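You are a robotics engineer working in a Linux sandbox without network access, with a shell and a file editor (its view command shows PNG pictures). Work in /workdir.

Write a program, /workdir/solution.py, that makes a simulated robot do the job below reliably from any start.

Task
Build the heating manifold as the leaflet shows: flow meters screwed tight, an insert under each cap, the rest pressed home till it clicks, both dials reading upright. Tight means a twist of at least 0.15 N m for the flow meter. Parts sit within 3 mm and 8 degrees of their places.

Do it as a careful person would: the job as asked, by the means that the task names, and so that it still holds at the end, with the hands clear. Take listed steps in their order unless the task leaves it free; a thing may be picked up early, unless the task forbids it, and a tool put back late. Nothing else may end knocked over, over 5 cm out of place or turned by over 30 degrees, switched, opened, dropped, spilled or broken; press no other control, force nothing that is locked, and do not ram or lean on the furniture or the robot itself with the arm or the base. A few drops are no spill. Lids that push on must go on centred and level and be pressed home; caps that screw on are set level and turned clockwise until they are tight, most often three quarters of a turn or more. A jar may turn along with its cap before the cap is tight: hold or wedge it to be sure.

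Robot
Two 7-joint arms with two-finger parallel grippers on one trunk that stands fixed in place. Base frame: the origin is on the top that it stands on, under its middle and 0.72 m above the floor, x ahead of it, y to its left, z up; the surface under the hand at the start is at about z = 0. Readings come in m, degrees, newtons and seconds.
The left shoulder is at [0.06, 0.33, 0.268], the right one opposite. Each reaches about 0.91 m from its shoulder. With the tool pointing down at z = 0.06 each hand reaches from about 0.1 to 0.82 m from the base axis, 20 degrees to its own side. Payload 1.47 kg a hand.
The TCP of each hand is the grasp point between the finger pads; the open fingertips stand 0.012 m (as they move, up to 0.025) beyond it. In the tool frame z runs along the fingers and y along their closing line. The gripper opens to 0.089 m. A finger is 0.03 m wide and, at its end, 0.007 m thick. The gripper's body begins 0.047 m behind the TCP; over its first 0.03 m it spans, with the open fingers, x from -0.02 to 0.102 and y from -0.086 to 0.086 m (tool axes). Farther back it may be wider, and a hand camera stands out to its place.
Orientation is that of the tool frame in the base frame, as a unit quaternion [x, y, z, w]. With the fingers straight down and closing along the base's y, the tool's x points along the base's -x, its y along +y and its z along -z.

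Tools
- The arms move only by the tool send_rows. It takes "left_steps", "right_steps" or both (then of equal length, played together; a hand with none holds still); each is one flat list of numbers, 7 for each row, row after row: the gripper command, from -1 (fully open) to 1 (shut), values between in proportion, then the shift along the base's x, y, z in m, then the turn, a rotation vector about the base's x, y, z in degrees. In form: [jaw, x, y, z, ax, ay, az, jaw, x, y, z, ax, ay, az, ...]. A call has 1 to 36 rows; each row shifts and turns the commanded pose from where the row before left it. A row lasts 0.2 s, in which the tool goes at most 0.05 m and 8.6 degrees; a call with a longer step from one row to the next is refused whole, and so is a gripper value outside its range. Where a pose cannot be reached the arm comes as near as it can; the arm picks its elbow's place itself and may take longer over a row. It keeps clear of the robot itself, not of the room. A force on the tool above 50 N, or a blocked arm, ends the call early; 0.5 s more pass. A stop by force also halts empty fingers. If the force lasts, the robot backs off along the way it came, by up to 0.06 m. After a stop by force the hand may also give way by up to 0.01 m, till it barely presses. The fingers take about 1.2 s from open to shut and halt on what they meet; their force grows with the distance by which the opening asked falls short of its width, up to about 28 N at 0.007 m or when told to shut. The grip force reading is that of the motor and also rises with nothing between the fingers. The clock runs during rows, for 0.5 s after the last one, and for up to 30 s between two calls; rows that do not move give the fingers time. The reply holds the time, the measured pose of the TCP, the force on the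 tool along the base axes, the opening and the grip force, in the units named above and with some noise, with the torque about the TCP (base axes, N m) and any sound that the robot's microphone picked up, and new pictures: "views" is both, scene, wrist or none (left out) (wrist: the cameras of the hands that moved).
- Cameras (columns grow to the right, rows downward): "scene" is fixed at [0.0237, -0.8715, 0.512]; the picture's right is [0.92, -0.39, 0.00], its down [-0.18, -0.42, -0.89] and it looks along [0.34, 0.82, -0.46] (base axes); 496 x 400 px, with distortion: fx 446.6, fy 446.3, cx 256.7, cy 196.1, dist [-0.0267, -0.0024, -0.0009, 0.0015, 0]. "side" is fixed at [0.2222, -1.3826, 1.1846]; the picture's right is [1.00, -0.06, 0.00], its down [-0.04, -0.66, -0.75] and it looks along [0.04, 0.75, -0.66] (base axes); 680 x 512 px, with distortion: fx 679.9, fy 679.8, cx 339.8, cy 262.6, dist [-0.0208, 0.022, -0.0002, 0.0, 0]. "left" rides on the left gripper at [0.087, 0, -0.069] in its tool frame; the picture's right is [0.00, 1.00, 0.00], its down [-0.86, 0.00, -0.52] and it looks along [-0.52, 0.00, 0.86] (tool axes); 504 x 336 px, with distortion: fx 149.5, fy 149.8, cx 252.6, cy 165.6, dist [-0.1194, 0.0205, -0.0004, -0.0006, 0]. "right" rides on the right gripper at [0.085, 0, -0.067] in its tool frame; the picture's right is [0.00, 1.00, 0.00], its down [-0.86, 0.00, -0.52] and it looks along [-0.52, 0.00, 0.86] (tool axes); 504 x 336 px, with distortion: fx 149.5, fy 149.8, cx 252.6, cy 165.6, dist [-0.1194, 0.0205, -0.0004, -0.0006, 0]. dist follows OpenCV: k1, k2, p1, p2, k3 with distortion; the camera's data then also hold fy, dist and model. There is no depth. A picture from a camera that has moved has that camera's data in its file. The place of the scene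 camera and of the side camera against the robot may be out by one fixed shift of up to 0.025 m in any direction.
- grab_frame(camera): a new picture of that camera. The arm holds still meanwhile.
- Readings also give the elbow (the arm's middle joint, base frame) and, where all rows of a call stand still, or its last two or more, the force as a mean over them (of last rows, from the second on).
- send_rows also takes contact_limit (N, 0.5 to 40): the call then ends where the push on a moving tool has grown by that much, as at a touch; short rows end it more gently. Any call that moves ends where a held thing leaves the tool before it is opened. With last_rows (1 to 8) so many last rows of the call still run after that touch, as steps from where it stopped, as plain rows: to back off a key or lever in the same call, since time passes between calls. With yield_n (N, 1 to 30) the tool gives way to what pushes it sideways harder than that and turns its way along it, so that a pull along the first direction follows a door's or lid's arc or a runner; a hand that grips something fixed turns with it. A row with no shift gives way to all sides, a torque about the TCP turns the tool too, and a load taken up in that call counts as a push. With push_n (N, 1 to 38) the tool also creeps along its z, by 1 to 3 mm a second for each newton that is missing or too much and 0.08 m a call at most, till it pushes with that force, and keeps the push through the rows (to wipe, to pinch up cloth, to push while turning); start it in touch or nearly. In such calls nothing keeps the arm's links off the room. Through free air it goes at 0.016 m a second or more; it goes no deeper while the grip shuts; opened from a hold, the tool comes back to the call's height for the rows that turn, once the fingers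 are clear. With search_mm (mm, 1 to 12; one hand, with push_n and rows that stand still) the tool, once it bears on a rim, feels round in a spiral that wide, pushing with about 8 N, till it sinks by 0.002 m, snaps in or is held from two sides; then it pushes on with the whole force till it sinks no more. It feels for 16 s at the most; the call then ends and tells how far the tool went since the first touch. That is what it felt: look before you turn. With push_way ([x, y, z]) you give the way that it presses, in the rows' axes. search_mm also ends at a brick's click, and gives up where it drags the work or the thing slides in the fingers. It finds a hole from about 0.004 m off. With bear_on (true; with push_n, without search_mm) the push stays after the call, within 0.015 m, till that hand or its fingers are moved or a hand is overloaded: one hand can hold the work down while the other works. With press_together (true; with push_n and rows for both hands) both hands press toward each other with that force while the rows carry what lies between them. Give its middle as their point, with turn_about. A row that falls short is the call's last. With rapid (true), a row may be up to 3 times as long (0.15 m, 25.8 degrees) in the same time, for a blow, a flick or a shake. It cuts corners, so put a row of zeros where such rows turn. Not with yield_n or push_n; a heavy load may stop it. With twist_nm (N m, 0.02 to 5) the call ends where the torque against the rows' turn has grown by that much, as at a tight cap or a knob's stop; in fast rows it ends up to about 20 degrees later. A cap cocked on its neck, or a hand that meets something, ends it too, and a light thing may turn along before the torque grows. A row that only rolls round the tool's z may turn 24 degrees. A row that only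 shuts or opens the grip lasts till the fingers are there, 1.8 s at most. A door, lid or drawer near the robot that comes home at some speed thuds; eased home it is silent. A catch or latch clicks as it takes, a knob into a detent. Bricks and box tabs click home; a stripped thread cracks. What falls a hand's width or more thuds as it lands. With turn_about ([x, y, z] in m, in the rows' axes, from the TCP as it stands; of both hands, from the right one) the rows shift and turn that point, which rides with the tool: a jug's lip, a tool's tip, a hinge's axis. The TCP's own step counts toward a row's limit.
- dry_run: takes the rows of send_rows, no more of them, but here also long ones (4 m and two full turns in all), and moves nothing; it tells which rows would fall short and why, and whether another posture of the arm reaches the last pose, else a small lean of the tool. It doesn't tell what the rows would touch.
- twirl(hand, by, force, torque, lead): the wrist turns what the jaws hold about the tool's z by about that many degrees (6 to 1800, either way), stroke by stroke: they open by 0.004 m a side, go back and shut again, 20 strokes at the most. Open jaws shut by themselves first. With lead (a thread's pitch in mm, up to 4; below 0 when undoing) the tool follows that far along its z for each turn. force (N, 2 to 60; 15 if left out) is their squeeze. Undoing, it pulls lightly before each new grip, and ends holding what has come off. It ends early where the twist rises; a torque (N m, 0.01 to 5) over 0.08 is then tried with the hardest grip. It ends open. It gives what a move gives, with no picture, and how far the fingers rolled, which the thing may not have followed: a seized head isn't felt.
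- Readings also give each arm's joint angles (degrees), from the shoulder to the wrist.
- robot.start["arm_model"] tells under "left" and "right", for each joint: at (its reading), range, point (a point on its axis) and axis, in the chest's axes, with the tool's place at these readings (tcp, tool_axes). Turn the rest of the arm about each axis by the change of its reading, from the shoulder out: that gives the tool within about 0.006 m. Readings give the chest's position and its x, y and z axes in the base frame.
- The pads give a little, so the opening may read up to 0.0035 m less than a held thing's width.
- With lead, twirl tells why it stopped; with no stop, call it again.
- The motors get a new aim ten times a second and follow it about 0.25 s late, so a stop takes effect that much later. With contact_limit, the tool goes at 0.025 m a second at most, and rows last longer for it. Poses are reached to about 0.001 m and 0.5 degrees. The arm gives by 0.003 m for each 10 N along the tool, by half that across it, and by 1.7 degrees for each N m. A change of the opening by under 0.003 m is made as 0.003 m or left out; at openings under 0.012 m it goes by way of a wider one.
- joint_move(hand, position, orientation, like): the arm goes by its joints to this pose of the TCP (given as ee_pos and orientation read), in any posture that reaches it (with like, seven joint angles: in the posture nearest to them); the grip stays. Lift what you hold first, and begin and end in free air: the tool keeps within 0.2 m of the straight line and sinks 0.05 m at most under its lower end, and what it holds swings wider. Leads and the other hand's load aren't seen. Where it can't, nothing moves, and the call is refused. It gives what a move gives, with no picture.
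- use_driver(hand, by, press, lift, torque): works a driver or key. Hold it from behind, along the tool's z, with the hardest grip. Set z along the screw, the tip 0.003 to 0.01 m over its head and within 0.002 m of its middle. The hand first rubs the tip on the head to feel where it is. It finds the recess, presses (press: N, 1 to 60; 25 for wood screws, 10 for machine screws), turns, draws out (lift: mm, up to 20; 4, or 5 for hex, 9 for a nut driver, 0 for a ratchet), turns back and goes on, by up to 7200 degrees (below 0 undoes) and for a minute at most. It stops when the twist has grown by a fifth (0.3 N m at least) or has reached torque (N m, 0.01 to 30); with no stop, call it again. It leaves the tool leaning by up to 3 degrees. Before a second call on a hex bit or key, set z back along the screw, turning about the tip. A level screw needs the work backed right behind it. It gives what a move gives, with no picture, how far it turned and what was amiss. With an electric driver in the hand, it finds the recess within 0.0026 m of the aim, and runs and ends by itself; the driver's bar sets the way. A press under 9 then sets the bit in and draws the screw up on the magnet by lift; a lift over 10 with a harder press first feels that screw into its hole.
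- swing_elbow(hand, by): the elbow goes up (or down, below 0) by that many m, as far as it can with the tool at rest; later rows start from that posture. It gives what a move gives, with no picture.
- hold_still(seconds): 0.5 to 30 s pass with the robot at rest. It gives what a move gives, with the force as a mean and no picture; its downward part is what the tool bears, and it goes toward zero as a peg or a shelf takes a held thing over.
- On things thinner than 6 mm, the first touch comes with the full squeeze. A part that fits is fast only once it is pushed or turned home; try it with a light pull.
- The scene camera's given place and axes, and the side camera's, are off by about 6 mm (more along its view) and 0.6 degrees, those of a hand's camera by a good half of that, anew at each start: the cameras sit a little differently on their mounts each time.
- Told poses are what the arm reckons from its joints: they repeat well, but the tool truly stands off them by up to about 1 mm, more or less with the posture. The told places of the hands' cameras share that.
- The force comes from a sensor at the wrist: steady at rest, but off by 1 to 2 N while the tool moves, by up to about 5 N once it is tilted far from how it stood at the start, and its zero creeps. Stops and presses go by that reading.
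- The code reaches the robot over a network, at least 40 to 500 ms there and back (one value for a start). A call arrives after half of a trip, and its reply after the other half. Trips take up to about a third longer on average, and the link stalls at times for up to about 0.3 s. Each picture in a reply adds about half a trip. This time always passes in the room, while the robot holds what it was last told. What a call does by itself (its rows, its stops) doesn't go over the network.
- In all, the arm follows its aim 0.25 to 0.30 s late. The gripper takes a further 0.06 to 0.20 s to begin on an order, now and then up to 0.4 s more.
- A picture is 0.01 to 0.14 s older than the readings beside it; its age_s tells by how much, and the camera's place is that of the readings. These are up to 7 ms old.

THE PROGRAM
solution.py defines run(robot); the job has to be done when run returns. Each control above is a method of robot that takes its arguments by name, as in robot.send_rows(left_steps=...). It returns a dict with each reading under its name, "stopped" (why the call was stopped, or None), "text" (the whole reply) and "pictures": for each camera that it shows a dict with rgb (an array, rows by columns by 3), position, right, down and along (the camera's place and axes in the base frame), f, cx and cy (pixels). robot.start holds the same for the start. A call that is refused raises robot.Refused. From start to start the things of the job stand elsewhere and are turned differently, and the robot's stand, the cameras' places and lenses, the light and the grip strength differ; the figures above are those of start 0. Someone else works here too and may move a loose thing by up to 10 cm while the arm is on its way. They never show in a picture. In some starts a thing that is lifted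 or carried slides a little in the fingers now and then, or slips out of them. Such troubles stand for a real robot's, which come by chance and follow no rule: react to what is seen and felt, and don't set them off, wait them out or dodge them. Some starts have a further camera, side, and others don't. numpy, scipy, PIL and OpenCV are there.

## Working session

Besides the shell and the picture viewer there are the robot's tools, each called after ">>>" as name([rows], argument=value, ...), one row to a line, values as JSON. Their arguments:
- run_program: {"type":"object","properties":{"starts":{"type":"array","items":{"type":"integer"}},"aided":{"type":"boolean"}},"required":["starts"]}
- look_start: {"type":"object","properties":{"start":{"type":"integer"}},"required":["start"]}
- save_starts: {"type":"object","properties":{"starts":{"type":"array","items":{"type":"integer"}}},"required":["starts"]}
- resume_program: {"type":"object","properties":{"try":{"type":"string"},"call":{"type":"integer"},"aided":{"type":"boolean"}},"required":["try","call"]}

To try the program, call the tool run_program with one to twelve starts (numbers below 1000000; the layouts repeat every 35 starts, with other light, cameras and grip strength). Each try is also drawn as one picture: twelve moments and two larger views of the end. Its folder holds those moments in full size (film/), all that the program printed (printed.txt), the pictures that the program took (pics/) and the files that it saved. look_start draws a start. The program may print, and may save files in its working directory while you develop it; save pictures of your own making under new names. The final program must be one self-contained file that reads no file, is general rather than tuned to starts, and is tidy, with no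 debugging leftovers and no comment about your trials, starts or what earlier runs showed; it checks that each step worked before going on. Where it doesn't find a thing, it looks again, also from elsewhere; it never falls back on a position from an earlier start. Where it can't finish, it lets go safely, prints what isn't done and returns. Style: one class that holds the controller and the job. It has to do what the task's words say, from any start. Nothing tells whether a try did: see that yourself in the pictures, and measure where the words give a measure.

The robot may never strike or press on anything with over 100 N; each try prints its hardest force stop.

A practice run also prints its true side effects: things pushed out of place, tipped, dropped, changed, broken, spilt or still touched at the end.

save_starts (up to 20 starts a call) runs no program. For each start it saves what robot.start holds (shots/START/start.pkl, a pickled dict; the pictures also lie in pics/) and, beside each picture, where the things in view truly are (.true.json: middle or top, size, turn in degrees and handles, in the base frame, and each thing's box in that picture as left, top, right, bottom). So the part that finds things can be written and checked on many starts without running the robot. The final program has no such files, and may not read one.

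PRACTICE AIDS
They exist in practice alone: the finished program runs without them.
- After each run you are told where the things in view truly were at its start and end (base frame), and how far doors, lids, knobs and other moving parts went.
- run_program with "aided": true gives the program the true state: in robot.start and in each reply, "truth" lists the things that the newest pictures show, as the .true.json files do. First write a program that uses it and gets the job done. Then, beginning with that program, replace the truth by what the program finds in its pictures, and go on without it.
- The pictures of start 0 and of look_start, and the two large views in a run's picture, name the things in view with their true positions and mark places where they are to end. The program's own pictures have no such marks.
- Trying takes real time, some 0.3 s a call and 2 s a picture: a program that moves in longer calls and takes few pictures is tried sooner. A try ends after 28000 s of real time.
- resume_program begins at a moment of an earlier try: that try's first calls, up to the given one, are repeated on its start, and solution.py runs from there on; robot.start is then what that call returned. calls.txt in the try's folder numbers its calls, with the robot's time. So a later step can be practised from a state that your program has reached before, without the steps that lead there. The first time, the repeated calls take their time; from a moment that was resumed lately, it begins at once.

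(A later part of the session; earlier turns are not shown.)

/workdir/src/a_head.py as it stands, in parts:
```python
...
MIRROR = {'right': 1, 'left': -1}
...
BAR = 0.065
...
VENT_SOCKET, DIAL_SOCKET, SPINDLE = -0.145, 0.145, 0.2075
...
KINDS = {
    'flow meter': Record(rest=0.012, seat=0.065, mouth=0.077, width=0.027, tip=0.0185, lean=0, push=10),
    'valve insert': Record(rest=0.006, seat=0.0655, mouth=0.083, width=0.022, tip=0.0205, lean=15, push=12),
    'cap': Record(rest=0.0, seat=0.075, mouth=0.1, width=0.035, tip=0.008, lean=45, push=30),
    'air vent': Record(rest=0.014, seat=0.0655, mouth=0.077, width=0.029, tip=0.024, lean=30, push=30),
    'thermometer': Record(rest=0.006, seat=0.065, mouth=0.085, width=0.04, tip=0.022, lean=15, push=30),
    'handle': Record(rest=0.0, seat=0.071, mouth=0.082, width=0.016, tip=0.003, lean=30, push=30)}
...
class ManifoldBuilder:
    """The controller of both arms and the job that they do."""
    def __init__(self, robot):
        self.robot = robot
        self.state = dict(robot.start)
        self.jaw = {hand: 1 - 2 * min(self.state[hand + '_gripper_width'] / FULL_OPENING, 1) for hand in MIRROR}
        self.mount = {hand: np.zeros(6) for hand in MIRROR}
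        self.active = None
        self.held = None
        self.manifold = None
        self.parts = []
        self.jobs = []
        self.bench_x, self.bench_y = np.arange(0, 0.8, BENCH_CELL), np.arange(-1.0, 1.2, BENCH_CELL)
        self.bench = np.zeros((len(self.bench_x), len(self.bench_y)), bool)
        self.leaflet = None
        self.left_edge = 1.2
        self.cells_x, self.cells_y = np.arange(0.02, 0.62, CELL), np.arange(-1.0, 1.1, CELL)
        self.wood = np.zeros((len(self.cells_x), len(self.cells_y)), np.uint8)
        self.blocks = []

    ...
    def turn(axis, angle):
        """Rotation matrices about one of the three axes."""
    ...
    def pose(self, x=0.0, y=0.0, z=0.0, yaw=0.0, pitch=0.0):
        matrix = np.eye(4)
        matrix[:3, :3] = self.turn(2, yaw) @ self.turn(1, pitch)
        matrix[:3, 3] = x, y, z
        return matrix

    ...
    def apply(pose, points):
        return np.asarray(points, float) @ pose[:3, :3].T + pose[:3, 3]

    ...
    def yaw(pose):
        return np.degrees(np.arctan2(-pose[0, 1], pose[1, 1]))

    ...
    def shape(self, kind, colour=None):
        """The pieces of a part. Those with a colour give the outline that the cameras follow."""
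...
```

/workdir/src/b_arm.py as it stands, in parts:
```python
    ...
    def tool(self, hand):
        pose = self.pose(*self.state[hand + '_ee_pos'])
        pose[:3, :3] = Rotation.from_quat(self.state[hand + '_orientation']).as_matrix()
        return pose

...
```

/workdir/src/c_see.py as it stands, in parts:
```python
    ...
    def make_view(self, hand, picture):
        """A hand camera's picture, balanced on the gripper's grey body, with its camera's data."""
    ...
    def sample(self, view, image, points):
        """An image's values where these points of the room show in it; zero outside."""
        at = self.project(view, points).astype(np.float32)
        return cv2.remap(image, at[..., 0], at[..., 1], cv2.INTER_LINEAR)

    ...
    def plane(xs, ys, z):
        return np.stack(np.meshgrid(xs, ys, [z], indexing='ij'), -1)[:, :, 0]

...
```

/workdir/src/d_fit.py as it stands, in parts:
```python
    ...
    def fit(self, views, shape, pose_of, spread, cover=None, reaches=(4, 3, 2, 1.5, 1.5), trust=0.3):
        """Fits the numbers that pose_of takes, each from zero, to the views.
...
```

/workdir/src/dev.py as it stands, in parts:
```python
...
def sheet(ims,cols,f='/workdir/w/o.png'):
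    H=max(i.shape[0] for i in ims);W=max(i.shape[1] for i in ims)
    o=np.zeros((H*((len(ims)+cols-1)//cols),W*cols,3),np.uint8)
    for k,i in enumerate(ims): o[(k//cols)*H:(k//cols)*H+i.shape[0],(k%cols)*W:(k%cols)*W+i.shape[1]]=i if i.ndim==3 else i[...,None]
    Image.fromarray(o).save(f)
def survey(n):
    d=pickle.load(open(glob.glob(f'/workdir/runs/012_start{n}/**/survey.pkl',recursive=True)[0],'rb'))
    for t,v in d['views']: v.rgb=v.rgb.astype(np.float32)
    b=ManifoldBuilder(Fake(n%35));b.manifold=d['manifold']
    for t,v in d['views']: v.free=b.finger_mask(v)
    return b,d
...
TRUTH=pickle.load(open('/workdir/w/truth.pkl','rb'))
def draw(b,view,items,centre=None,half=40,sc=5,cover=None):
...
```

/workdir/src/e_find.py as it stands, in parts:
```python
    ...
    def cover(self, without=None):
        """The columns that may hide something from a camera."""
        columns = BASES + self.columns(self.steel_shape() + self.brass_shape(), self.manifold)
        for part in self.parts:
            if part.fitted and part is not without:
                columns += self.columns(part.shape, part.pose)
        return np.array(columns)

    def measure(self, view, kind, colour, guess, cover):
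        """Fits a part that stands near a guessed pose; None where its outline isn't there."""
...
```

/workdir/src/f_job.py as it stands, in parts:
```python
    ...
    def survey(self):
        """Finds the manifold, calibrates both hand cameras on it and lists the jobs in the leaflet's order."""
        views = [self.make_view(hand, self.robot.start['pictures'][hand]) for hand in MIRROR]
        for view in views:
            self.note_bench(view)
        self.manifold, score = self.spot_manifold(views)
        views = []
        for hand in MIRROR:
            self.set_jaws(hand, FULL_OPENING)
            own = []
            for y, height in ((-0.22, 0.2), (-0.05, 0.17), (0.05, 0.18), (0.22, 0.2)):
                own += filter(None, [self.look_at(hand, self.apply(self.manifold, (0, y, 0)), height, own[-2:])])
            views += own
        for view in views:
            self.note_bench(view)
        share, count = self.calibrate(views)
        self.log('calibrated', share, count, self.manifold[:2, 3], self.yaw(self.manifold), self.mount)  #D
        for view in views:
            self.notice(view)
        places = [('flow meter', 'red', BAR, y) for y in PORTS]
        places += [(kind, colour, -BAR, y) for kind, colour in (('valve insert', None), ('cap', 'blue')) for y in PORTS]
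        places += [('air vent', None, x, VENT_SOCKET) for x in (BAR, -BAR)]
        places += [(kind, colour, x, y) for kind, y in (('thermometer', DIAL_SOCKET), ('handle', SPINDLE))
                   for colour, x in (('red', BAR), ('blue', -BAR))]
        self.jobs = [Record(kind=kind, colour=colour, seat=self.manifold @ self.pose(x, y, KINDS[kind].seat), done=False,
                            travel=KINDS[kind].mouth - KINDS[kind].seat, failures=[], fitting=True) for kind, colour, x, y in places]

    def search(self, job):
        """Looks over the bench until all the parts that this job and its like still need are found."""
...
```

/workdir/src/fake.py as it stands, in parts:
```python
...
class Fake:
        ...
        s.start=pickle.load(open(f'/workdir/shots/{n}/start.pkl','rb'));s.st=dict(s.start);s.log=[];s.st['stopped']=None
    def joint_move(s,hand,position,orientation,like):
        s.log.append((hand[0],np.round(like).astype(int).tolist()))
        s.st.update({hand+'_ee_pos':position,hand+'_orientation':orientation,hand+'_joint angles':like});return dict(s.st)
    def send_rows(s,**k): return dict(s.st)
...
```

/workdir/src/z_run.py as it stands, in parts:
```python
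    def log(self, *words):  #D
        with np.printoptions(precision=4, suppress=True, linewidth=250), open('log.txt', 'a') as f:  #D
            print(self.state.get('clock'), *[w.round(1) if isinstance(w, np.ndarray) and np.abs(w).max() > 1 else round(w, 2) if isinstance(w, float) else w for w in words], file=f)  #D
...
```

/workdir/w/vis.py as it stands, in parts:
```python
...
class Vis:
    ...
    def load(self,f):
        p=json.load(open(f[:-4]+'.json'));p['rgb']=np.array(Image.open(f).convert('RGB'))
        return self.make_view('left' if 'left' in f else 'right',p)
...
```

```bash
cd /workdir/src; cat fake.py; cat > hv.py <<'E'
"""Rebuilds the views of a run from its pictures and log."""
from dev import *
import re,os
def nums(s): return np.array([float(x) for x in re.findall(r'-?\d+\.?\d*(?:e-?\d+)?',s)])
def cam(p):
    T=np.eye(4);T[:3,:3]=np.array([p['right'],p['down'],p['along']]).T;T[:3,3]=p['position'];return T
class Run:
    def __init__(s,name):
        s.name=name;s.dir='/workdir/runs/'+name;s.n=int(name.split('start')[1])
        s.b=ManifoldBuilder(Fake(s.n%35))
        s.lines=[re.sub(r'np\.float64|array','',l) for l in open(s.dir+'/log.txt')]
        for l in s.lines:
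            if ' calibrated ' in l:
                v=nums(l);s.b.manifold=s.b.pose(v[3],v[4],0,v[5]);s.b.mount={'right':v[6:12],'left':v[12:18]}
        pics=sorted(f for f in glob.glob(s.dir+'/pics/*.json') if not os.path.basename(f).startswith('000') and 'true' not in f)
        s.off={h:np.linalg.inv(cam(json.load(open(f'{s.dir}/pics/000_{h}.json'))))@s.b.tool(h) for h in MIRROR}
        s.items=[];w={};job=None;part=None
        for i,l in enumerate(s.lines):
            t=l.split()
            if len(t)>2 and t[2] in('l','r') and ' w ' in l: w[t[2]]=float(re.search(r' w (\S+)',l).group(1))
            if t[1]=='JOB': job=' '.join(t[2:-1]),t[-1]
            if t[1]=='plan': part=nums(l[l.index('['):l.index(']')])
            if t[1]=='view':
                nxt=[]
                for m in s.lines[i+1:]:
                    if m.split()[0]!=t[0] or m.split()[1]=='view':break
                    nxt.append(m)
                prev=[m for m in s.lines[max(0,i-3):i] if '    ' in m[:14]]
                s.items.append(Record(k=len(s.items),file=pics[len(s.items)],hand=t[2],clock=float(t[0]),width=w[t[2][0]],job=job,part=part,next=nxt,prev=prev[-1] if prev else ''))
        pr=open(s.dir+'/printed.txt').read() if os.path.exists(s.dir+'/printed.txt') else ''
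    def view(s,it):
        p=json.load(open(it.file));p['rgb']=np.array(Image.open(it.file[:-4]+'png').convert('RGB'))
        T=cam(p)@s.off[it.hand];U,_,V=np.linalg.svd(T[:3,:3]);T[:3,:3]=U@V
        s.b.state[it.hand+'_ee_pos']=T[:3,3];s.b.state[it.hand+'_orientation']=Rotation.from_matrix(T[:3,:3]).as_quat();s.b.state[it.hand+'_gripper_width']=it.width
        return s.b.make_view(it.hand,p)
    def tag(s,it):
        x=' '.join(it.next)
        for k in('truth hover','hold','fitted',' low '):
            if k in x:return k.split()[-1]
        return 'look' if 'joint_move' in it.prev else 'rows'
E
cat > t1.py <<'E'
from hv import *
ims=[]
for name in ['013_start10','013_start26','013_start3','013_start0']:
    r=Run(name);c=0
    for it in r.items:
        if it.job and it.job[0]=='valve insert':
            v=r.view(it)
            if v.tool[2,3]<0.06 and c<6:
                c+=1;pose=r.b.pose(*it.part)
                im=draw(r.b,v,[(r.b.shape('valve insert'),pose)],it.part+[0,0,.02],26,4)
                m=r.b.measure(v,'valve insert',None,pose,r.b.cover())
                cv2.putText(im,f'{name[9:]} {it.k} {m and round(m.share,2)}',(3,14),0,.5,(255,255,255));ims.append(im)
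sheet(ims,6)
E
python3 t1.py
```

```text
"""Kinematic stand-in for the robot, to test the planner offline."""
import pickle, numpy as np, time
from scipy.spatial.transform import Rotation
class Refused(Exception): pass
class Fake:
    Refused=Refused
    def __init__(s,n):
        s.start=pickle.load(open(f'/workdir/shots/{n}/start.pkl','rb'));s.st=dict(s.start);s.log=[];s.st['stopped']=None
    def joint_move(s,hand,position,orientation,like):
        s.log.append((hand[0],np.round(like).astype(int).tolist()))
        s.st.update({hand+'_ee_pos':position,hand+'_orientation':orientation,hand+'_joint angles':like});return dict(s.st)
    def send_rows(s,**k): return dict(s.st)
    def grab_frame(s,camera): return {'pictures':{camera:s.start['pictures'][camera]}}
```

View /workdir/w/o.png

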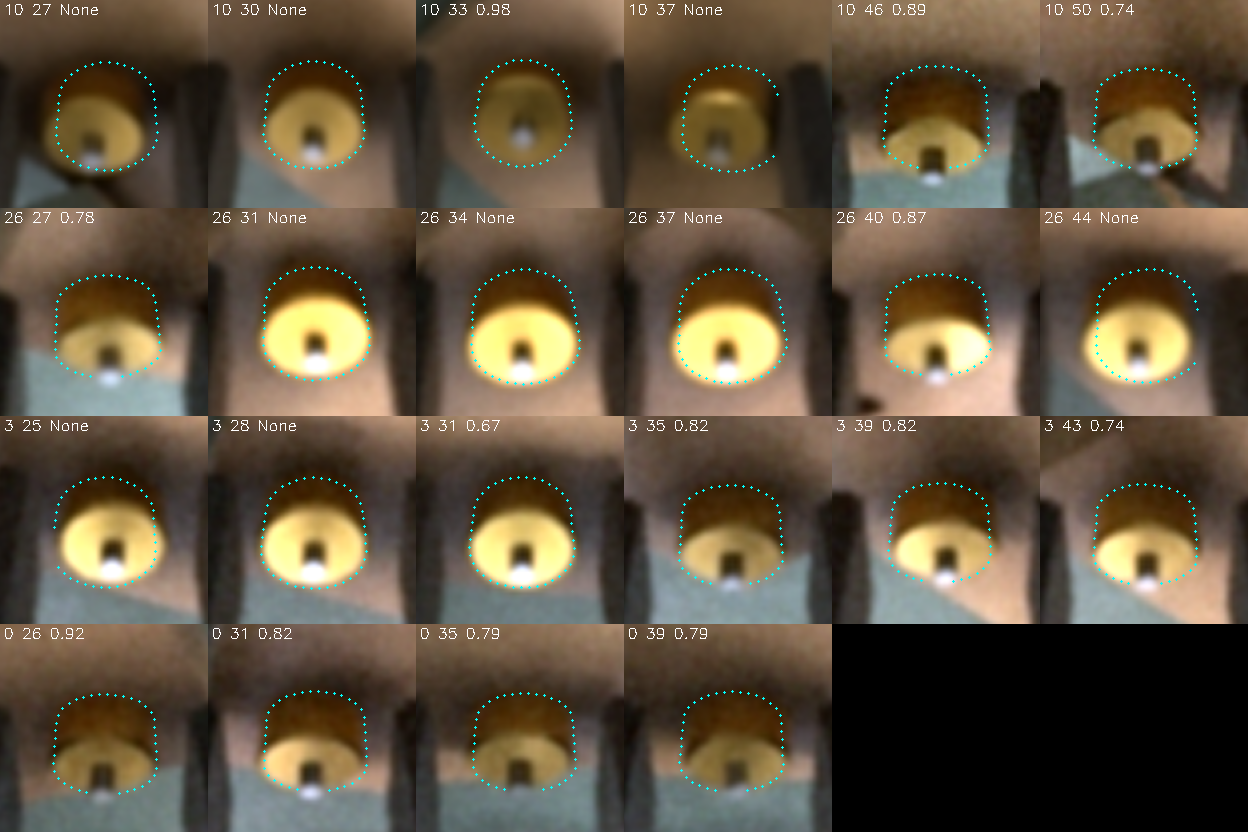

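```bash
cd /workdir/src; cat > t2.py <<'E'
from hv import *
ims=[];data=[]
for name in ['013_start10','013_start26','013_start3','013_start0']:
    r=Run(name);b=r.b
    T={t['name']:t for t in TRUTH[r.n%35]} if isinstance(TRUTH[r.n%35],list) else None
    for it in r.items:
        if it.job and it.job[0]=='thermometer':
            v=r.view(it);tag=r.tag(it)
            if tag in('hover','low'): g=b.pose(*it.part)
            elif tag=='hold':
                g=v.tool@hold
            elif tag=='fitted': g=b.manifold@b.pose(BAR if it.job[1]=='red' else -BAR,DIAL_SOCKET,.065)
            else: continue
            if tag=='low': hold=np.linalg.inv(v.tool)@g
            sh=b.shape('thermometer',it.job[1])
            n,share,c=b.fit([v],sh,lambda n:g@b.pose(n[0],n[1],0),(.004,.004));g=g@b.pose(n[0],n[1],0)
            a=np.linspace(.022,-.022,150)
            im=b.sample(v,v.rgb,b.apply(g,b.plane(a,a,.034).reshape(-1,3)).reshape(150,150,3))
            im=np.clip(im*220/np.percentile(im[40:110,40:110],90),0,255).astype(np.uint8).copy()
            cv2.putText(im,f'{name[9:]} {it.k} {tag}',(3,12),0,.4,(255,255,0));ims.append(im)
sheet(ims,8)
E
python3 t2.py; python3 -c "
from dev import *
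print(type(TRUTH), list(TRUTH[0])[:3] if isinstance(TRUTH[0],dict) else TRUTH[0][:2])"
```

```text
<class 'dict'> [{'name': 'valve insert', 'centre': [0.213, 0.435, 0.024], 'size': [0.022, 0.022, 0.035], 'yaw': -80.0, 'tilt': 0, 'foot_top_z': [0.006, 0.041], 'box': [344, 60, 356, 73]}, {'name': 'valve insert', 'centre': [0.222, 0.381, 0.024], 'size': [0.022, 0.022, 0.035], 'yaw': -80.0, 'tilt': 0, 'foot_top_z': [0.006, 0.041], 'box': [321, 64, 334, 75]}]
```

View /workdir/w/o.png

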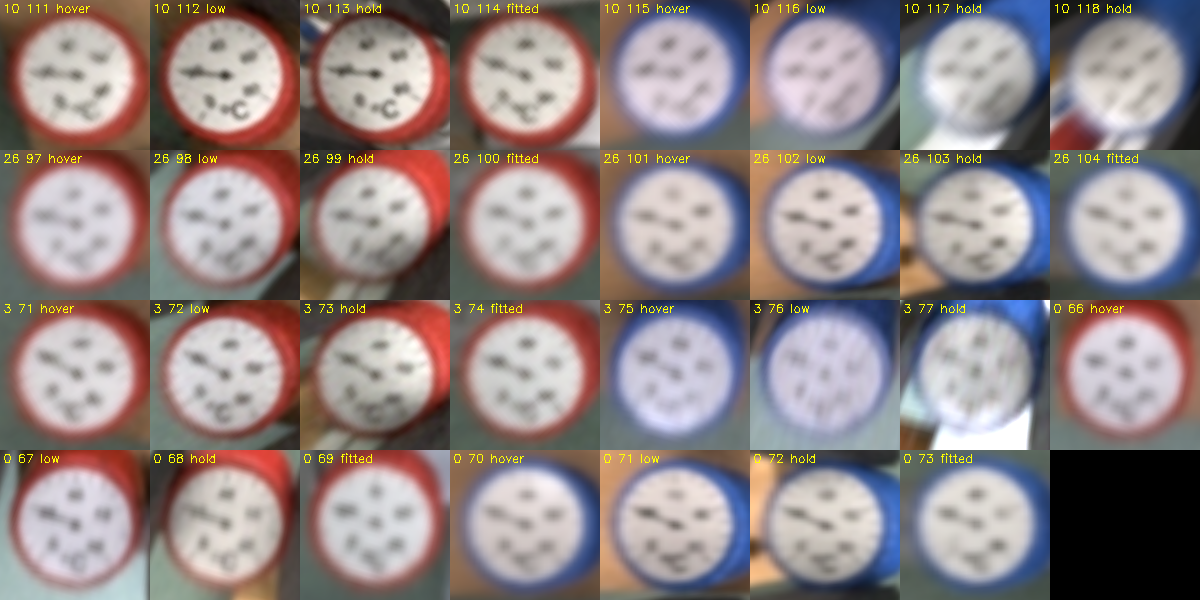

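```bash
cd /workdir/src; cat > t3.py <<'E'
from hv import *
data=[]
for name in ['013_start10','013_start26','013_start3','013_start0']:
    r=Run(name);b=r.b
    y0=[t['yaw'] for t in TRUTH[r.n%35] if 'thermometer' in t['name']][0]+90
    for it in r.items:
        if it.job and it.job[0]=='thermometer':
            v=r.view(it);tag=r.tag(it);truth=None
            if tag in('hover','low'): g=b.pose(*it.part);truth=y0
            elif tag=='hold': g=v.tool@hold
            elif tag=='fitted': g=b.manifold@b.pose(BAR if it.job[1]=='red' else -BAR,DIAL_SOCKET,.065)
            else: continue
            if tag in('hold','fitted') and it.job[1]=='red':
                l=[m for m in it.next if 'truth' in m][0].split();truth=float(l[l.index('tilt')-1])+90-b.yaw(g)
            if tag=='low': hold=np.linalg.inv(v.tool)@g
            sh=b.shape('thermometer',it.job[1])
            n,share,c=b.fit([v],sh,lambda n:g@b.pose(n[0],n[1],0),(.004,.004));g=g@b.pose(n[0],n[1],0)
            data.append((name,it.k,tag,v,g,truth,dict(b.mount)))
pickle.dump(data,open('/workdir/w/dials.pkl','wb'))
E
python3 t3.py; cat > t4.py <<'E'
from hv import *
data=pickle.load(open('/workdir/w/dials.pkl','rb'))
b=ManifoldBuilder(Fake(0))
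MARKS=[(0,0,1.0),(0,.009,1),(-67.5,.009,1),(-135,.009,1),(135,.009,.7),(180,.0115,1.2),(67.5,.003,.5),(67.5,.006,.6),(67.5,.009,1.2),(67.5,.012,.5)]
def dial(self,view,pose):
    around=np.arange(-40,41)*0.0005
    grey=self.sample(view,view.rgb.mean(2),self.apply(pose,self.plane(around,around,0.034)))
    face=(np.hypot(around,around[:,None])<0.0145).astype(np.float32)
    paper=cv2.GaussianBlur(grey*face,(0,0),5)/(cv2.GaussianBlur(face,(0,0),5)+1e-6)
    ink=cv2.GaussianBlur(face*(1-grey/(paper+1)),(0,0),1.5)
    A,R,W=np.array(MARKS).T
    turns=np.arange(-180,180.)
    spots=(self.turn(2,turns[:,None]+A)[...,:2,0]*R[:,None]/0.0005+40).astype(np.float32)
    score=np.array([cv2.remap(ink,spots[...,1]+j,spots[...,0]+i,cv2.INTER_LINEAR)@W for i in range(-3,4) for j in range(-3,4)])
    s=score.max(0);k=s.argmax();far=np.abs((turns-turns[k]+180)%360-180)>25
    return turns[k],s[k],s[far].max(),divmod(score[:,k].argmax(),7),ink
acc=[]
for name,k,tag,v,g,truth,m in data:
    b.mount=m
    t,s,s2,sh,ink=dial(b,v,g)
    print(name,k,tag,t,None if truth is None else round(t-truth,1),round(s,2),round(s2/s,2),np.array(sh)-3)
    if truth is not None and tag!='hold':
        around=np.arange(-100,101)*0.0002
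        gg=g@b.pose((sh[0]-3)*.0005,(sh[1]-3)*.0005,0,truth)
        im=b.sample(v,v.rgb.mean(2),b.apply(gg,b.plane(-around,-around,0.034)));acc.append(im/np.median(im[60:140,60:140]))
sheet([cv2.resize(np.clip((np.mean(acc,0)-.7)*700,0,255).astype(np.uint8),(603,603))],1)
E
python3 t4.py
```

```text
013_start10 111 hover 15.0 0.0 1.72 0.68 [-1 -1]
013_start10 112 low 15.0 0.0 2.3 0.68 [0 0]
013_start10 113 hold 16.0 0.9 2.35 0.67 [0 1]
013_start10 114 fitted -1.0 0.1 1.78 0.69 [0 0]
013_start10 115 hover 16.0 1.0 1.05 0.73 [ 1 -1]
013_start10 116 low 16.0 1.0 0.85 0.81 [0 0]
013_start10 117 hold 15.0 None 0.99 0.8 [ 1 -2]
013_start10 118 hold 15.0 None 0.91 0.82 [ 1 -1]
013_start26 97 hover 6.0 0.0 0.93 0.69 [ 1 -1]
013_start26 98 low 6.0 0.0 1.38 0.73 [0 0]
013_start26 99 hold 10.0 0.1 1.43 0.74 [2 1]
013_start26 100 fitted -1.0 0.1 1.06 0.72 [ 1 -1]
013_start26 101 hover 5.0 -1.0 1.1 0.69 [0 0]
013_start26 102 low 6.0 0.0 1.65 0.68 [0 0]
013_start26 103 hold 8.0 None 1.47 0.66 [0 0]
013_start26 104 fitted 0.0 None 1.08 0.69 [ 0 -1]
013_start3 71 hover -10.0 -1.0 1.43 0.68 [ 0 -1]
013_start3 72 low -9.0 0.0 1.75 0.69 [0 0]
013_start3 73 hold -9.0 0.2 1.73 0.71 [0 0]
013_start3 74 fitted -1.0 1.0 1.41 0.7 [1 0]
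013_start3 75 hover -8.0 1.0 0.89 0.81 [1 0]
013_start3 76 low -8.0 1.0 0.67 0.76 [1 0]
013_start3 77 hold -7.0 None 0.93 0.75 [3 0]
013_start0 66 hover -1.0 1.0 1.07 0.77 [1 0]
013_start0 67 low -1.0 1.0 1.41 0.7 [0 0]
013_start0 68 hold -1.0 0.2 1.35 0.7 [1 0]
013_start0 69 fitted -2.0 0.1 1.21 0.7 [1 0]
013_start0 70 hover -2.0 0.0 1.1 0.7 [0 0]
013_start0 71 low -2.0 0.0 1.55 0.71 [0 0]
013_start0 72 hold -3.0 None 1.39 0.69 [-1  0]
013_start0 73 fitted 0.0 None 1.18 0.74 [ 0 -1]
```

View /workdir/w/o.png

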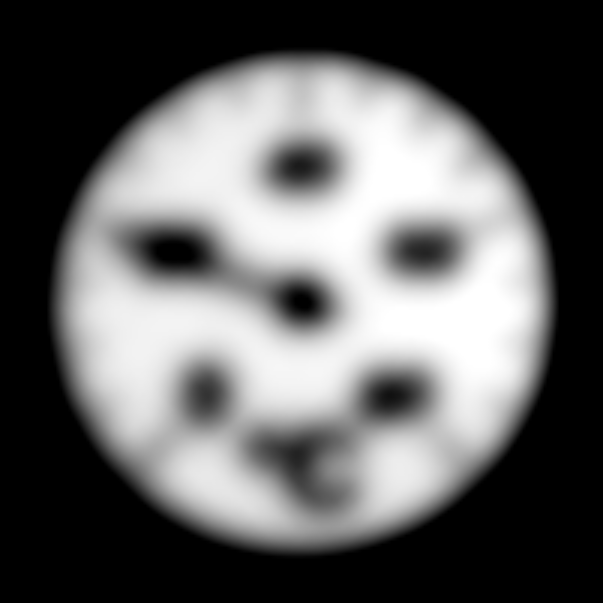

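```bash
cd /workdir/src; cat >> hv.py <<'E'
def true_near(r,kind,p):
    ts=[t for t in TRUTH[r.n%35] if kind.split()[-1] in t['name'] and (kind!='valve insert' or 'insert' in t['name'])]
    t=min(ts,key=lambda t:np.linalg.norm(np.array(t['centre'][:2])-p[:2]))
    return r.b.pose(*t['centre'][:2],KINDS[kind].rest,t['yaw']+90)
E
cat > t5.py <<'E'
from hv import *
ims=[]
for name in ['013_start10','013_start26','013_start3','013_start0']:
    r=Run(name);b=r.b;c=0
    for it in r.items:
        if it.job and it.job[0]=='air vent' and it.part is not None and it.part[2]==0.014:
            tag=r.tag(it)
            if tag not in('hover','low','hold') or c>5: continue
            v=r.view(it);c+=1
            g=true_near(r,'air vent',it.part)
            if tag=='low': hold=np.linalg.inv(v.tool)@g
            if tag=='hold': g=v.tool@hold
            d=np.linalg.norm(v.position-b.apply(g,(0,0,.045)));half=int(4.2/d)
            im=draw(b,v,[(b.shape('air vent'),g)],b.apply(g,(0,0,.042)),half,104/half)
            cv2.putText(im,f'{name[9:]} {it.k} {tag}',(3,14),0,.5,(255,255,0));ims.append(im)
sheet(ims,6)
E
python3 t5.py
```

```text
(no output)
```

View /workdir/w/o.png

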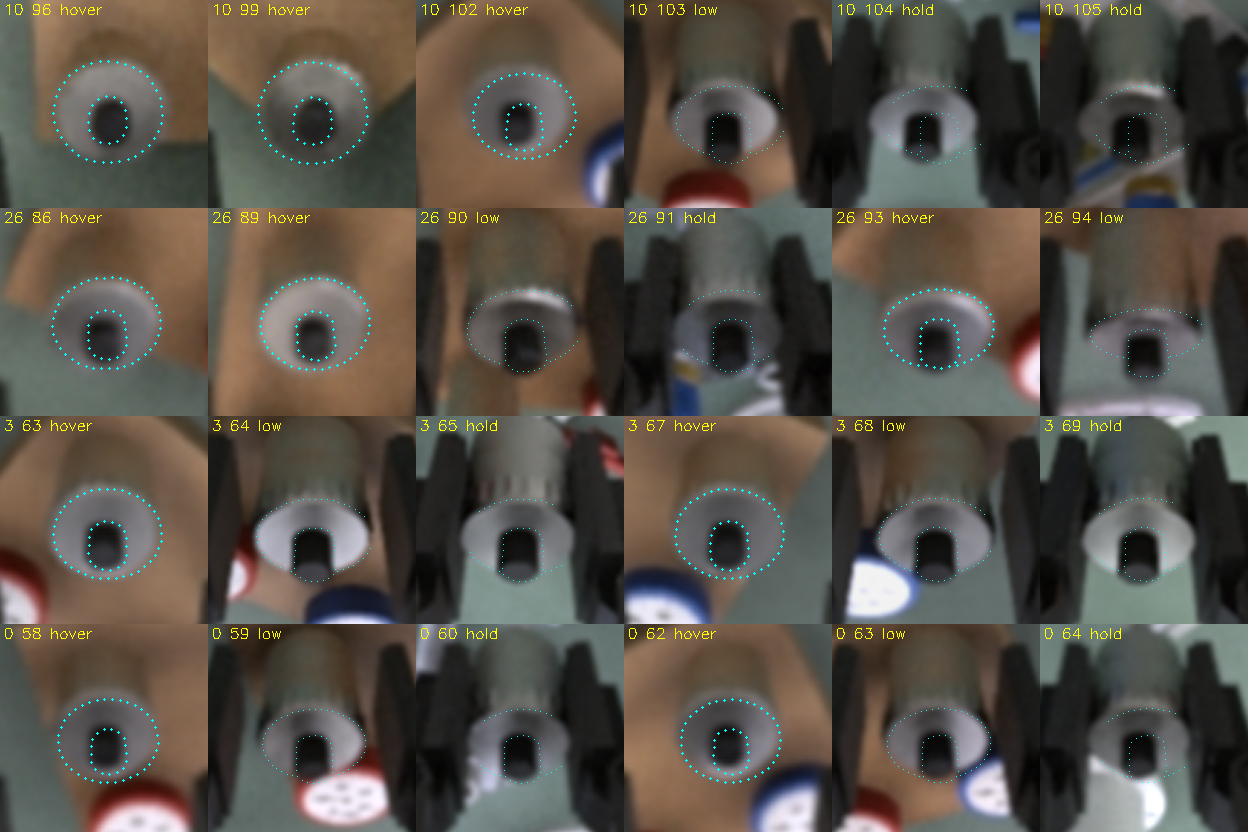

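```bash
cd /workdir/runs; for r in 013_start10 013_start0 013_start26; do echo $r; grep -B2 ' pressed ' $r/log.txt | grep -v '^--' | python3 -c "
import sys,re
L=sys.stdin.read().strip().split('\n')
for a,b,c in zip(L[::3],L[1::3],L[2::3]):
    print(round(float(b.split()[0])-float(a.split()[0]),1), ' '.join(c.split()[2:]), '|', re.sub(r'stopped in row \d \(\w+ hand\): |; the commanded pose is now the measured one|the \w+ tool ','',b[b.index(' F '):])[:260])
"; done
```

```text
013_start10
3.2 [0.4 0.9 4.7] None |  F [1.0, 0.0, 0.1] w 0.0267 {'stopped': 'it sank and bears again, or is held from two sides', 'went since the first touch': [0.0, 0.0012, -0.0057], 'stopped in row 2 (left hand)': 'it sank and bears again, or is held from two sides'}
17.9 [-0. -0.3 3.9] None |  F [-3.6, 3.8, 10.8] w 0.0267 {'went since the first touch': [0.0, 0.0008, -0.0007]}
8.0 [ 0.2 -0.4 4.9] None |  F [0.3, 0.0, 0.5] w 0.0267 {'stopped': 'it sank and bears again, or is held from two sides', 'went since the first touch': [-0.0002, 0.0002, -0.0001], 'stopped in row 2 (left hand)': 'it sank and bears again, or is held from two sides'}
3.4 [ 1.3 -1.6 5.1] None |  F [0.1, 0.3, 0.0] w 0.0267 {'stopped': 'it sank and bears again, or is held from two sides', 'went since the first touch': [0.0002, -0.0004, -0.0054], 'stopped in row 2 (right hand)': 'it sank and bears again, or is held from two sides'}
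3.2 [-0.4 -1.5 -1. ] None |  F [-0.1, 0.0, 1.3] w 0.0219 {'stopped': 'it sank and bears again, or is held from two sides', 'went since the first touch': [-0.0007, -0.001, -0.017], 'stopped in row 2 (right hand)': 'it sank and bears again, or is held from two sides'}
11.6 [-0.228 0.1857 -0.2732] None |  F [0.1, -0.2, 1.0] w 0.0216 {'stopped': 'it sank and bears again, or is held from two sides', 'went since the first touch': [0.0001, 0.0014, 0.0001], 'stopped in row 2 (left hand)': 'it sank and bears again, or is held from two sides'}
8.7 [ 0.57 -0.1238 -0.4707] None |  F [0.5, 0.2, 0.9] w 0.0219 {'stopped': 'it sank and bears again, or is held from two sides', 'went since the first touch': [-0.0011, 0.0007, -0.0001], 'stopped in row 2 (left hand)': 'it sank and bears again, or is held from two sides'}
9.3 [ -0.2 0.1 -16.4] snap |  F [0.4, -0.1, 1.3] w 0.0348 {'stopped': 'it sank and bears again, or is held from two sides', 'went since the first touch': [-0.0001, -0.0003, -0.0174], 'heard': 'snap', 'stopped in row 2 (left hand)': 'it sank and bears again, or is held from two sides'}
6.2 [-0.127 0.0997 -0.2997] snap |  F [1.1, 0.3, 0.8] w 0.0345 {'stopped': 'it sank and bears again, or is held from two sides', 'went since the first touch': [0.0001, 0.0011, -0.0067], 'heard': 'snap', 'stopped in row 2 (left hand)': 'it sank and bears again, or is held from two sides'}
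4.4 [ 0.2205 -0.0455 -0.1006] snap |  F [1.0, -0.7, 0.5] w 0.0339 {'stopped': 'it sank and bears again, or is held from two sides', 'went since the first touch': [0.0, 0.0008, -0.0066], 'heard': 'snap', 'stopped in row 2 (left hand)': 'it sank and bears again, or is held from two sides'}
4.2 [ 0.3 -0.3 -1. ] snap |  F [1.9, -1.1, -1.3] w 0.0348 {'stopped': 'it sank and bears again, or is held from two sides', 'went since the first touch': [0.0, 0.0, -0.0019], 'heard': 'snap', 'stopped in row 2 (left hand)': 'it sank and bears again, or is held from two sides'}
18.8 [ 1.6 -0.2 0.7] None |  F [-0.6, 0.5, 5.9] w 0.0288 {'went since the first touch': [0.0005, 0.0001, -0.0002]}
3.6 [ 1.6 -3.2 -1.7] snap |  F [1.0, 0.6, -1.7] w 0.0288 {'stopped': 'it sank and bears again, or is held from two sides', 'went since the first touch': [0.0003, -0.0016, -0.0115], 'heard': 'snap', 'stopped in row 2 (right hand)': 'it sank and bears again, or is held from two sides'}
9.2 [ 2.4 -0.1 -0.7] snap |  F [0.8, 0.3, 1.6] w 0.0288 {'stopped': 'it sank and bears again, or is held from two sides', 'went since the first touch': [0.0002, 0.0012, -0.0017], 'heard': 'snap', 'stopped in row 2 (right hand)': 'it sank and bears again, or is held from two sides'}
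9.3 [ 1.4 0.1 -0.2] snap |  F [0.7, 0.0, 0.4] w 0.0399 {'stopped': 'it sank and bears again, or is held from two sides', 'went since the first touch': [-0.0005, -0.0001, -0.0011], 'heard': 'snap', 'stopped in row 2 (left hand)': 'it sank and bears again, or is held from two sides'}
7.9 [-0.5 -1.7 10.9] None |  F [0.3, -0.1, -1.3] w 0.0396 {'stopped': "the arm was blocked (arm near the robot's body)", 'went since the first touch': [-0.0031, -0.0043, -0.0089], 'stops so far': 1, 'stopped in row 2 (right hand)': "the arm was blocked (arm near the robot's body)"}
013_start0
3.6 [0. 0.5 4.7] None |  F [0.5, -0.1, 0.6] w 0.0264 {'stopped': 'it sank and bears again, or is held from two sides', 'went since the first touch': [-0.0006, 0.0006, -0.0052], 'stopped in row 2 (left hand)': 'it sank and bears again, or is held from two sides'}
12.6 [0. 0.3 4.5] None |  F [-0.6, 0.1, 0.7] w 0.0269 {'stopped': 'it sank and bears again, or is held from two sides', 'went since the first touch': [0.0005, 0.0002, -0.0002], 'stopped in row 2 (left hand)': 'it sank and bears again, or is held from two sides'}
3.4 [-0.3 -0.7 4.8] None |  F [0.2, 0.2, 1.1] w 0.0269 {'stopped': 'it sank and bears again, or is held from two sides', 'went since the first touch': [-0.0007, -0.0014, -0.0058], 'stopped in row 2 (right hand)': 'it sank and bears again, or is held from two sides'}
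18.2 [ 0.5 -2.1 5. ] None |  F [1.8, 2.1, 7.8] w 0.0264 {'went since the first touch': [0.0002, 0.0003, 0.0]}
10.8 [-0.1813 -0.1009 -0.1608] None |  F [0.1, 0.5, 1.0] w 0.0221 {'stopped': 'it sank and bears again, or is held from two sides', 'went since the first touch': [0.0002, -0.0011, 0.0], 'stopped in row 2 (left hand)': 'it sank and bears again, or is held from two sides'}
9.8 [ 0.2846 -0.6558 -0.6338] None |  F [1.7, -0.2, 0.7] w 0.0221 {'stopped': 'it sank and bears again, or is held from two sides', 'went since the first touch': [-0.0008, 0.0011, -0.0002], 'stopped in row 2 (left hand)': 'it sank and bears again, or is held from two sides'}
18.9 [-0.2 -1.1 -0.5] None |  F [0.3, 6.4, 7.0] w 0.0216 {'went since the first touch': [0.0003, -0.0007, -0.0002]}
9.3 [ 0.3518 -0.0971 -0.7987] None |  F [0.8, 0.8, 0.7] w 0.0221 {'stopped': 'it sank and bears again, or is held from two sides', 'went since the first touch': [-0.0013, -0.0003, -0.0004], 'stopped in row 2 (left hand)': 'it sank and bears again, or is held from two sides'}
8.4 [ 0.3 -0.2 -4.5] snap |  F [-0.2, 0.3, 0.6] w 0.0344 {'stopped': 'it sank and bears again, or is held from two sides', 'went since the first touch': [0.0002, 0.0, -0.0053], 'heard': 'snap', 'stopped in row 2 (left hand)': 'it sank and bears again, or is held from two sides'}
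8.8 [ 0.3 -1.6 -7.5] snap |  F [-0.8, -0.8, -0.5] w 0.0344 {'stopped': 'it sank and bears again, or is held from two sides', 'went since the first touch': [-0.0002, 0.0, -0.0085], 'heard': 'snap', 'stopped in row 2 (left hand)': 'it sank and bears again, or is held from two sides'}
10.9 [-0.2326 -0.6587 -0.6318] snap |  F [1.6, -0.4, 0.0] w 0.0344 {'stopped': 'it sank and bears again, or is held from two sides', 'went since the first touch': [-0.0004, -0.0001, -0.0014], 'heard': 'snap', 'stopped in row 2 (left hand)': 'it sank and bears again, or is held from two sides'}
5.3 [-0.8 -1.8 -2.9] snap |  F [0.1, 1.2, 1.3] w 0.0347 {'stopped': 'it sank and bears again, or is held from two sides', 'went since the first touch': [-0.0002, -0.0004, -0.01], 'heard': 'snap', 'stopped in row 2 (right hand)': 'it sank and bears again, or is held from two sides'}
8.2 [ 1.8 -0.2 -0.7] snap |  F [1.5, 0.7, 1.2] w 0.0285 {'stopped': 'it sank and bears again, or is held from two sides', 'went since the first touch': [0.0003, -0.001, -0.0016], 'heard': 'snap', 'stopped in row 2 (right hand)': 'it sank and bears again, or is held from two sides'}
8.5 [ 1.9 0.7 -0.6] snap |  F [0.7, 0.3, 1.5] w 0.0288 {'stopped': 'it sank and bears again, or is held from two sides', 'went since the first touch': [-0.0003, 0.0004, -0.0015], 'heard': 'snap', 'stopped in row 2 (right hand)': 'it sank and bears again, or is held from two sides'}
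5.1 [ 0.9 -2.1 0. ] snap |  F [0.4, -0.9, 1.4] w 0.0397 {'stopped': 'it sank and bears again, or is held from two sides', 'went since the first touch': [0.0001, -0.001, -0.0189], 'heard': 'snap', 'stopped in row 2 (right hand)': 'it sank and bears again, or is held from two sides'}
4.0 [-0.388 -0.7514 0.008 ] snap |  F [0.3, 0.3, 1.9] w 0.04 {'stopped': 'it sank and bears again, or is held from two sides', 'went since the first touch': [-0.0003, -0.0009, -0.0183], 'heard': 'snap', 'stopped in row 2 (right hand)': 'it sank and bears again, or is held from two sides'}
7.5 [-0.2 -1.6 0.3] snap |  F [0.9, 0.9, 2.4] w 0.016 {'stopped': 'it sank and bears again, or is held from two sides', 'went since the first touch': [-0.0002, -0.0036, -0.011], 'heard': 'snap', 'stopped in row 2 (right hand)': 'it sank and bears again, or is held from two sides'}
3.8 [-0.2 -1.2 0. ] snap |  F [0.3, 0.5, 0.7] w 0.016 {'stopped': 'it sank and bears again, or is held from two sides', 'went since the first touch': [-0.0005, -0.0014, -0.0098], 'heard': 'snap', 'stopped in row 2 (right hand)': 'it sank and bears again, or is held from two sides'}
013_start26
13.4 [ 0.2 -0.3 4.5] None |  F [0.4, 0.4, 0.2] w 0.0267 {'stopped': 'it sank and bears again, or is held from two sides', 'went since the first touch': [0.0001, -0.0002, -0.0003], 'stopped in row 2 (left hand)': 'it sank and bears again, or is held from two sides'}
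17.8 [0.4 0.1 5. ] None |  F [2.6, -14.5, 10.7] w 0.0267 {'went since the first touch': [-0.0006, 0.0004, 0.0001]}
7.4 [ 0.4 -0.8 7.8] None |  F [-0.6, 0.7, 0.6] w 0.0265 {'stopped': 'it sank and bears again, or is held from two sides', 'went since the first touch': [-0.0003, -0.0002, -0.0001], 'stopped in row 2 (right hand)': 'it sank and bears again, or is held from two sides'}
2.8 [0.2 0.4 4.8] None |  F [-0.2, 0.5, 0.9] w 0.0267 {'stopped': 'it sank and bears again, or is held from two sides', 'went since the first touch': [-0.0005, 0.0, -0.0051], 'stopped in row 2 (right hand)': 'it sank and bears again, or is held from two sides'}
2.9 [-0.78 -0.8537 -0.7582] None |  F [-0.7, 0.3, 0.3] w 0.022 {'stopped': 'it sank and bears again, or is held from two sides', 'went since the first touch': [-0.0012, -0.001, -0.016], 'stopped in row 2 (right hand)': 'it sank and bears again, or is held from two sides'}
3.0 [-0.5543 -0.5316 -0.7555] None |  F [-0.2, -0.1, -0.4] w 0.022 {'stopped': 'it sank and bears again, or is held from two sides', 'went since the first touch': [-0.0006, -0.0005, -0.0156], 'stopped in row 2 (right hand)': 'it sank and bears again, or is held from two sides'}
13.1 [ 1.7 0.2 -0.8] None |  F [-0.1, -1.4, 1.2] w 0.022 {'stopped': 'it sank and bears again, or is held from two sides', 'went since the first touch': [-0.0002, -0.0005, -0.0002], 'stopped in row 2 (right hand)': 'it sank and bears again, or is held from two sides'}
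9.7 [ 1. -0.4 -0.9] None |  F [1.4, 0.6, 0.6] w 0.022 {'stopped': 'it sank and bears again, or is held from two sides', 'went since the first touch': [-0.0003, 0.0013, -0.0002], 'stopped in row 2 (left hand)': 'it sank and bears again, or is held from two sides'}
4.2 [-0.8925 -0.3291 -0.0575] snap |  F [-0.4, 0.0, -0.6] w 0.0345 {'stopped': 'it sank and bears again, or is held from two sides', 'went since the first touch': [-0.0004, 0.0002, -0.0011], 'heard': 'snap', 'stopped in row 2 (right hand)': 'it sank and bears again, or is held from two sides'}
6.7 [ 0.0382 0.365 -0.5938] snap |  F [-0.6, -0.3, -0.6] w 0.0345 {'stopped': 'it sank and bears again, or is held from two sides', 'went since the first touch': [-0.0005, 0.0002, -0.0014], 'heard': 'snap', 'stopped in row 2 (right hand)': 'it sank and bears again, or is held from two sides'}
5.3 [-1.4 -2. -0. ] snap |  F [-0.3, -0.2, -0.2] w 0.0345 {'stopped': 'it sank and bears again, or is held from two sides', 'went since the first touch': [-0.0008, -0.0013, -0.0064], 'heard': 'snap', 'stopped in row 2 (right hand)': 'it sank and bears again, or is held from two sides'}
9.1 [ 0.4 -0.4 -11.8] snap |  F [0.8, -0.3, 0.1] w 0.0345 {'stopped': 'it sank and bears again, or is held from two sides', 'went since the first touch': [-0.0001, -0.0016, -0.0135], 'heard': 'snap', 'stopped in row 2 (left hand)': 'it sank and bears again, or is held from two sides'}
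3.2 [-0.3344 -0.7469 -0.5963] snap |  F [-0.5, -0.9, 0.3] w 0.0285 {'stopped': 'it sank and bears again, or is held from two sides', 'went since the first touch': [-0.0006, -0.0003, -0.0104], 'heard': 'snap', 'stopped in row 2 (right hand)': 'it sank and bears again, or is held from two sides'}
7.9 [ 0.025 0.0618 -0.5421] snap |  F [-0.4, 1.6, -0.3] w 0.0288 {'stopped': 'it sank and bears again, or is held from two sides', 'went since the first touch': [0.0003, -0.0007, -0.0016], 'heard': 'snap', 'stopped in row 2 (right hand)': 'it sank and bears again, or is held from two sides'}
8.5 [0.1 0.5 1.6] snap |  F [1.0, 1.6, -1.9] w 0.0393 {'stopped': 'it sank and bears again, or is held from two sides', 'went since the first touch': [-0.0002, -0.0009, -0.0011], 'heard': 'snap', 'stopped in row 2 (right hand)': 'it sank and bears again, or is held from two sides'}
9.6 [1.2 1.4 0.1] snap |  F [0.0, -0.3, 0.6] w 0.0395 {'stopped': 'it sank and bears again, or is held from two sides', 'went since the first touch': [-0.0001, 0.0009, -0.0013], 'heard': 'snap', 'stopped in row 2 (right hand)': 'it sank and bears again, or is held from two sides'}
9.8 [1. 1.2 0.4] snap |  F [0.2, -0.1, 0.6] w 0.016 {'stopped': 'it sank and bears again, or is held from two sides', 'went since the first touch': [0.0002, 0.0005, -0.0012], 'heard': 'snap', 'stopped in row 2 (right hand)': 'it sank and bears again, or is held from two sides'}
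10.3 [ 0.8 1. -0.1] snap |  F [-0.1, 0.9, 0.2] w 0.016 {'stopped': 'it sank and bears again, or is held from two sides', 'went since the first touch': [0.0004, 0.0003, -0.0012], 'heard': 'snap', 'stopped in row 2 (right hand)': 'it sank and bears again, or is held from two sides'}
```

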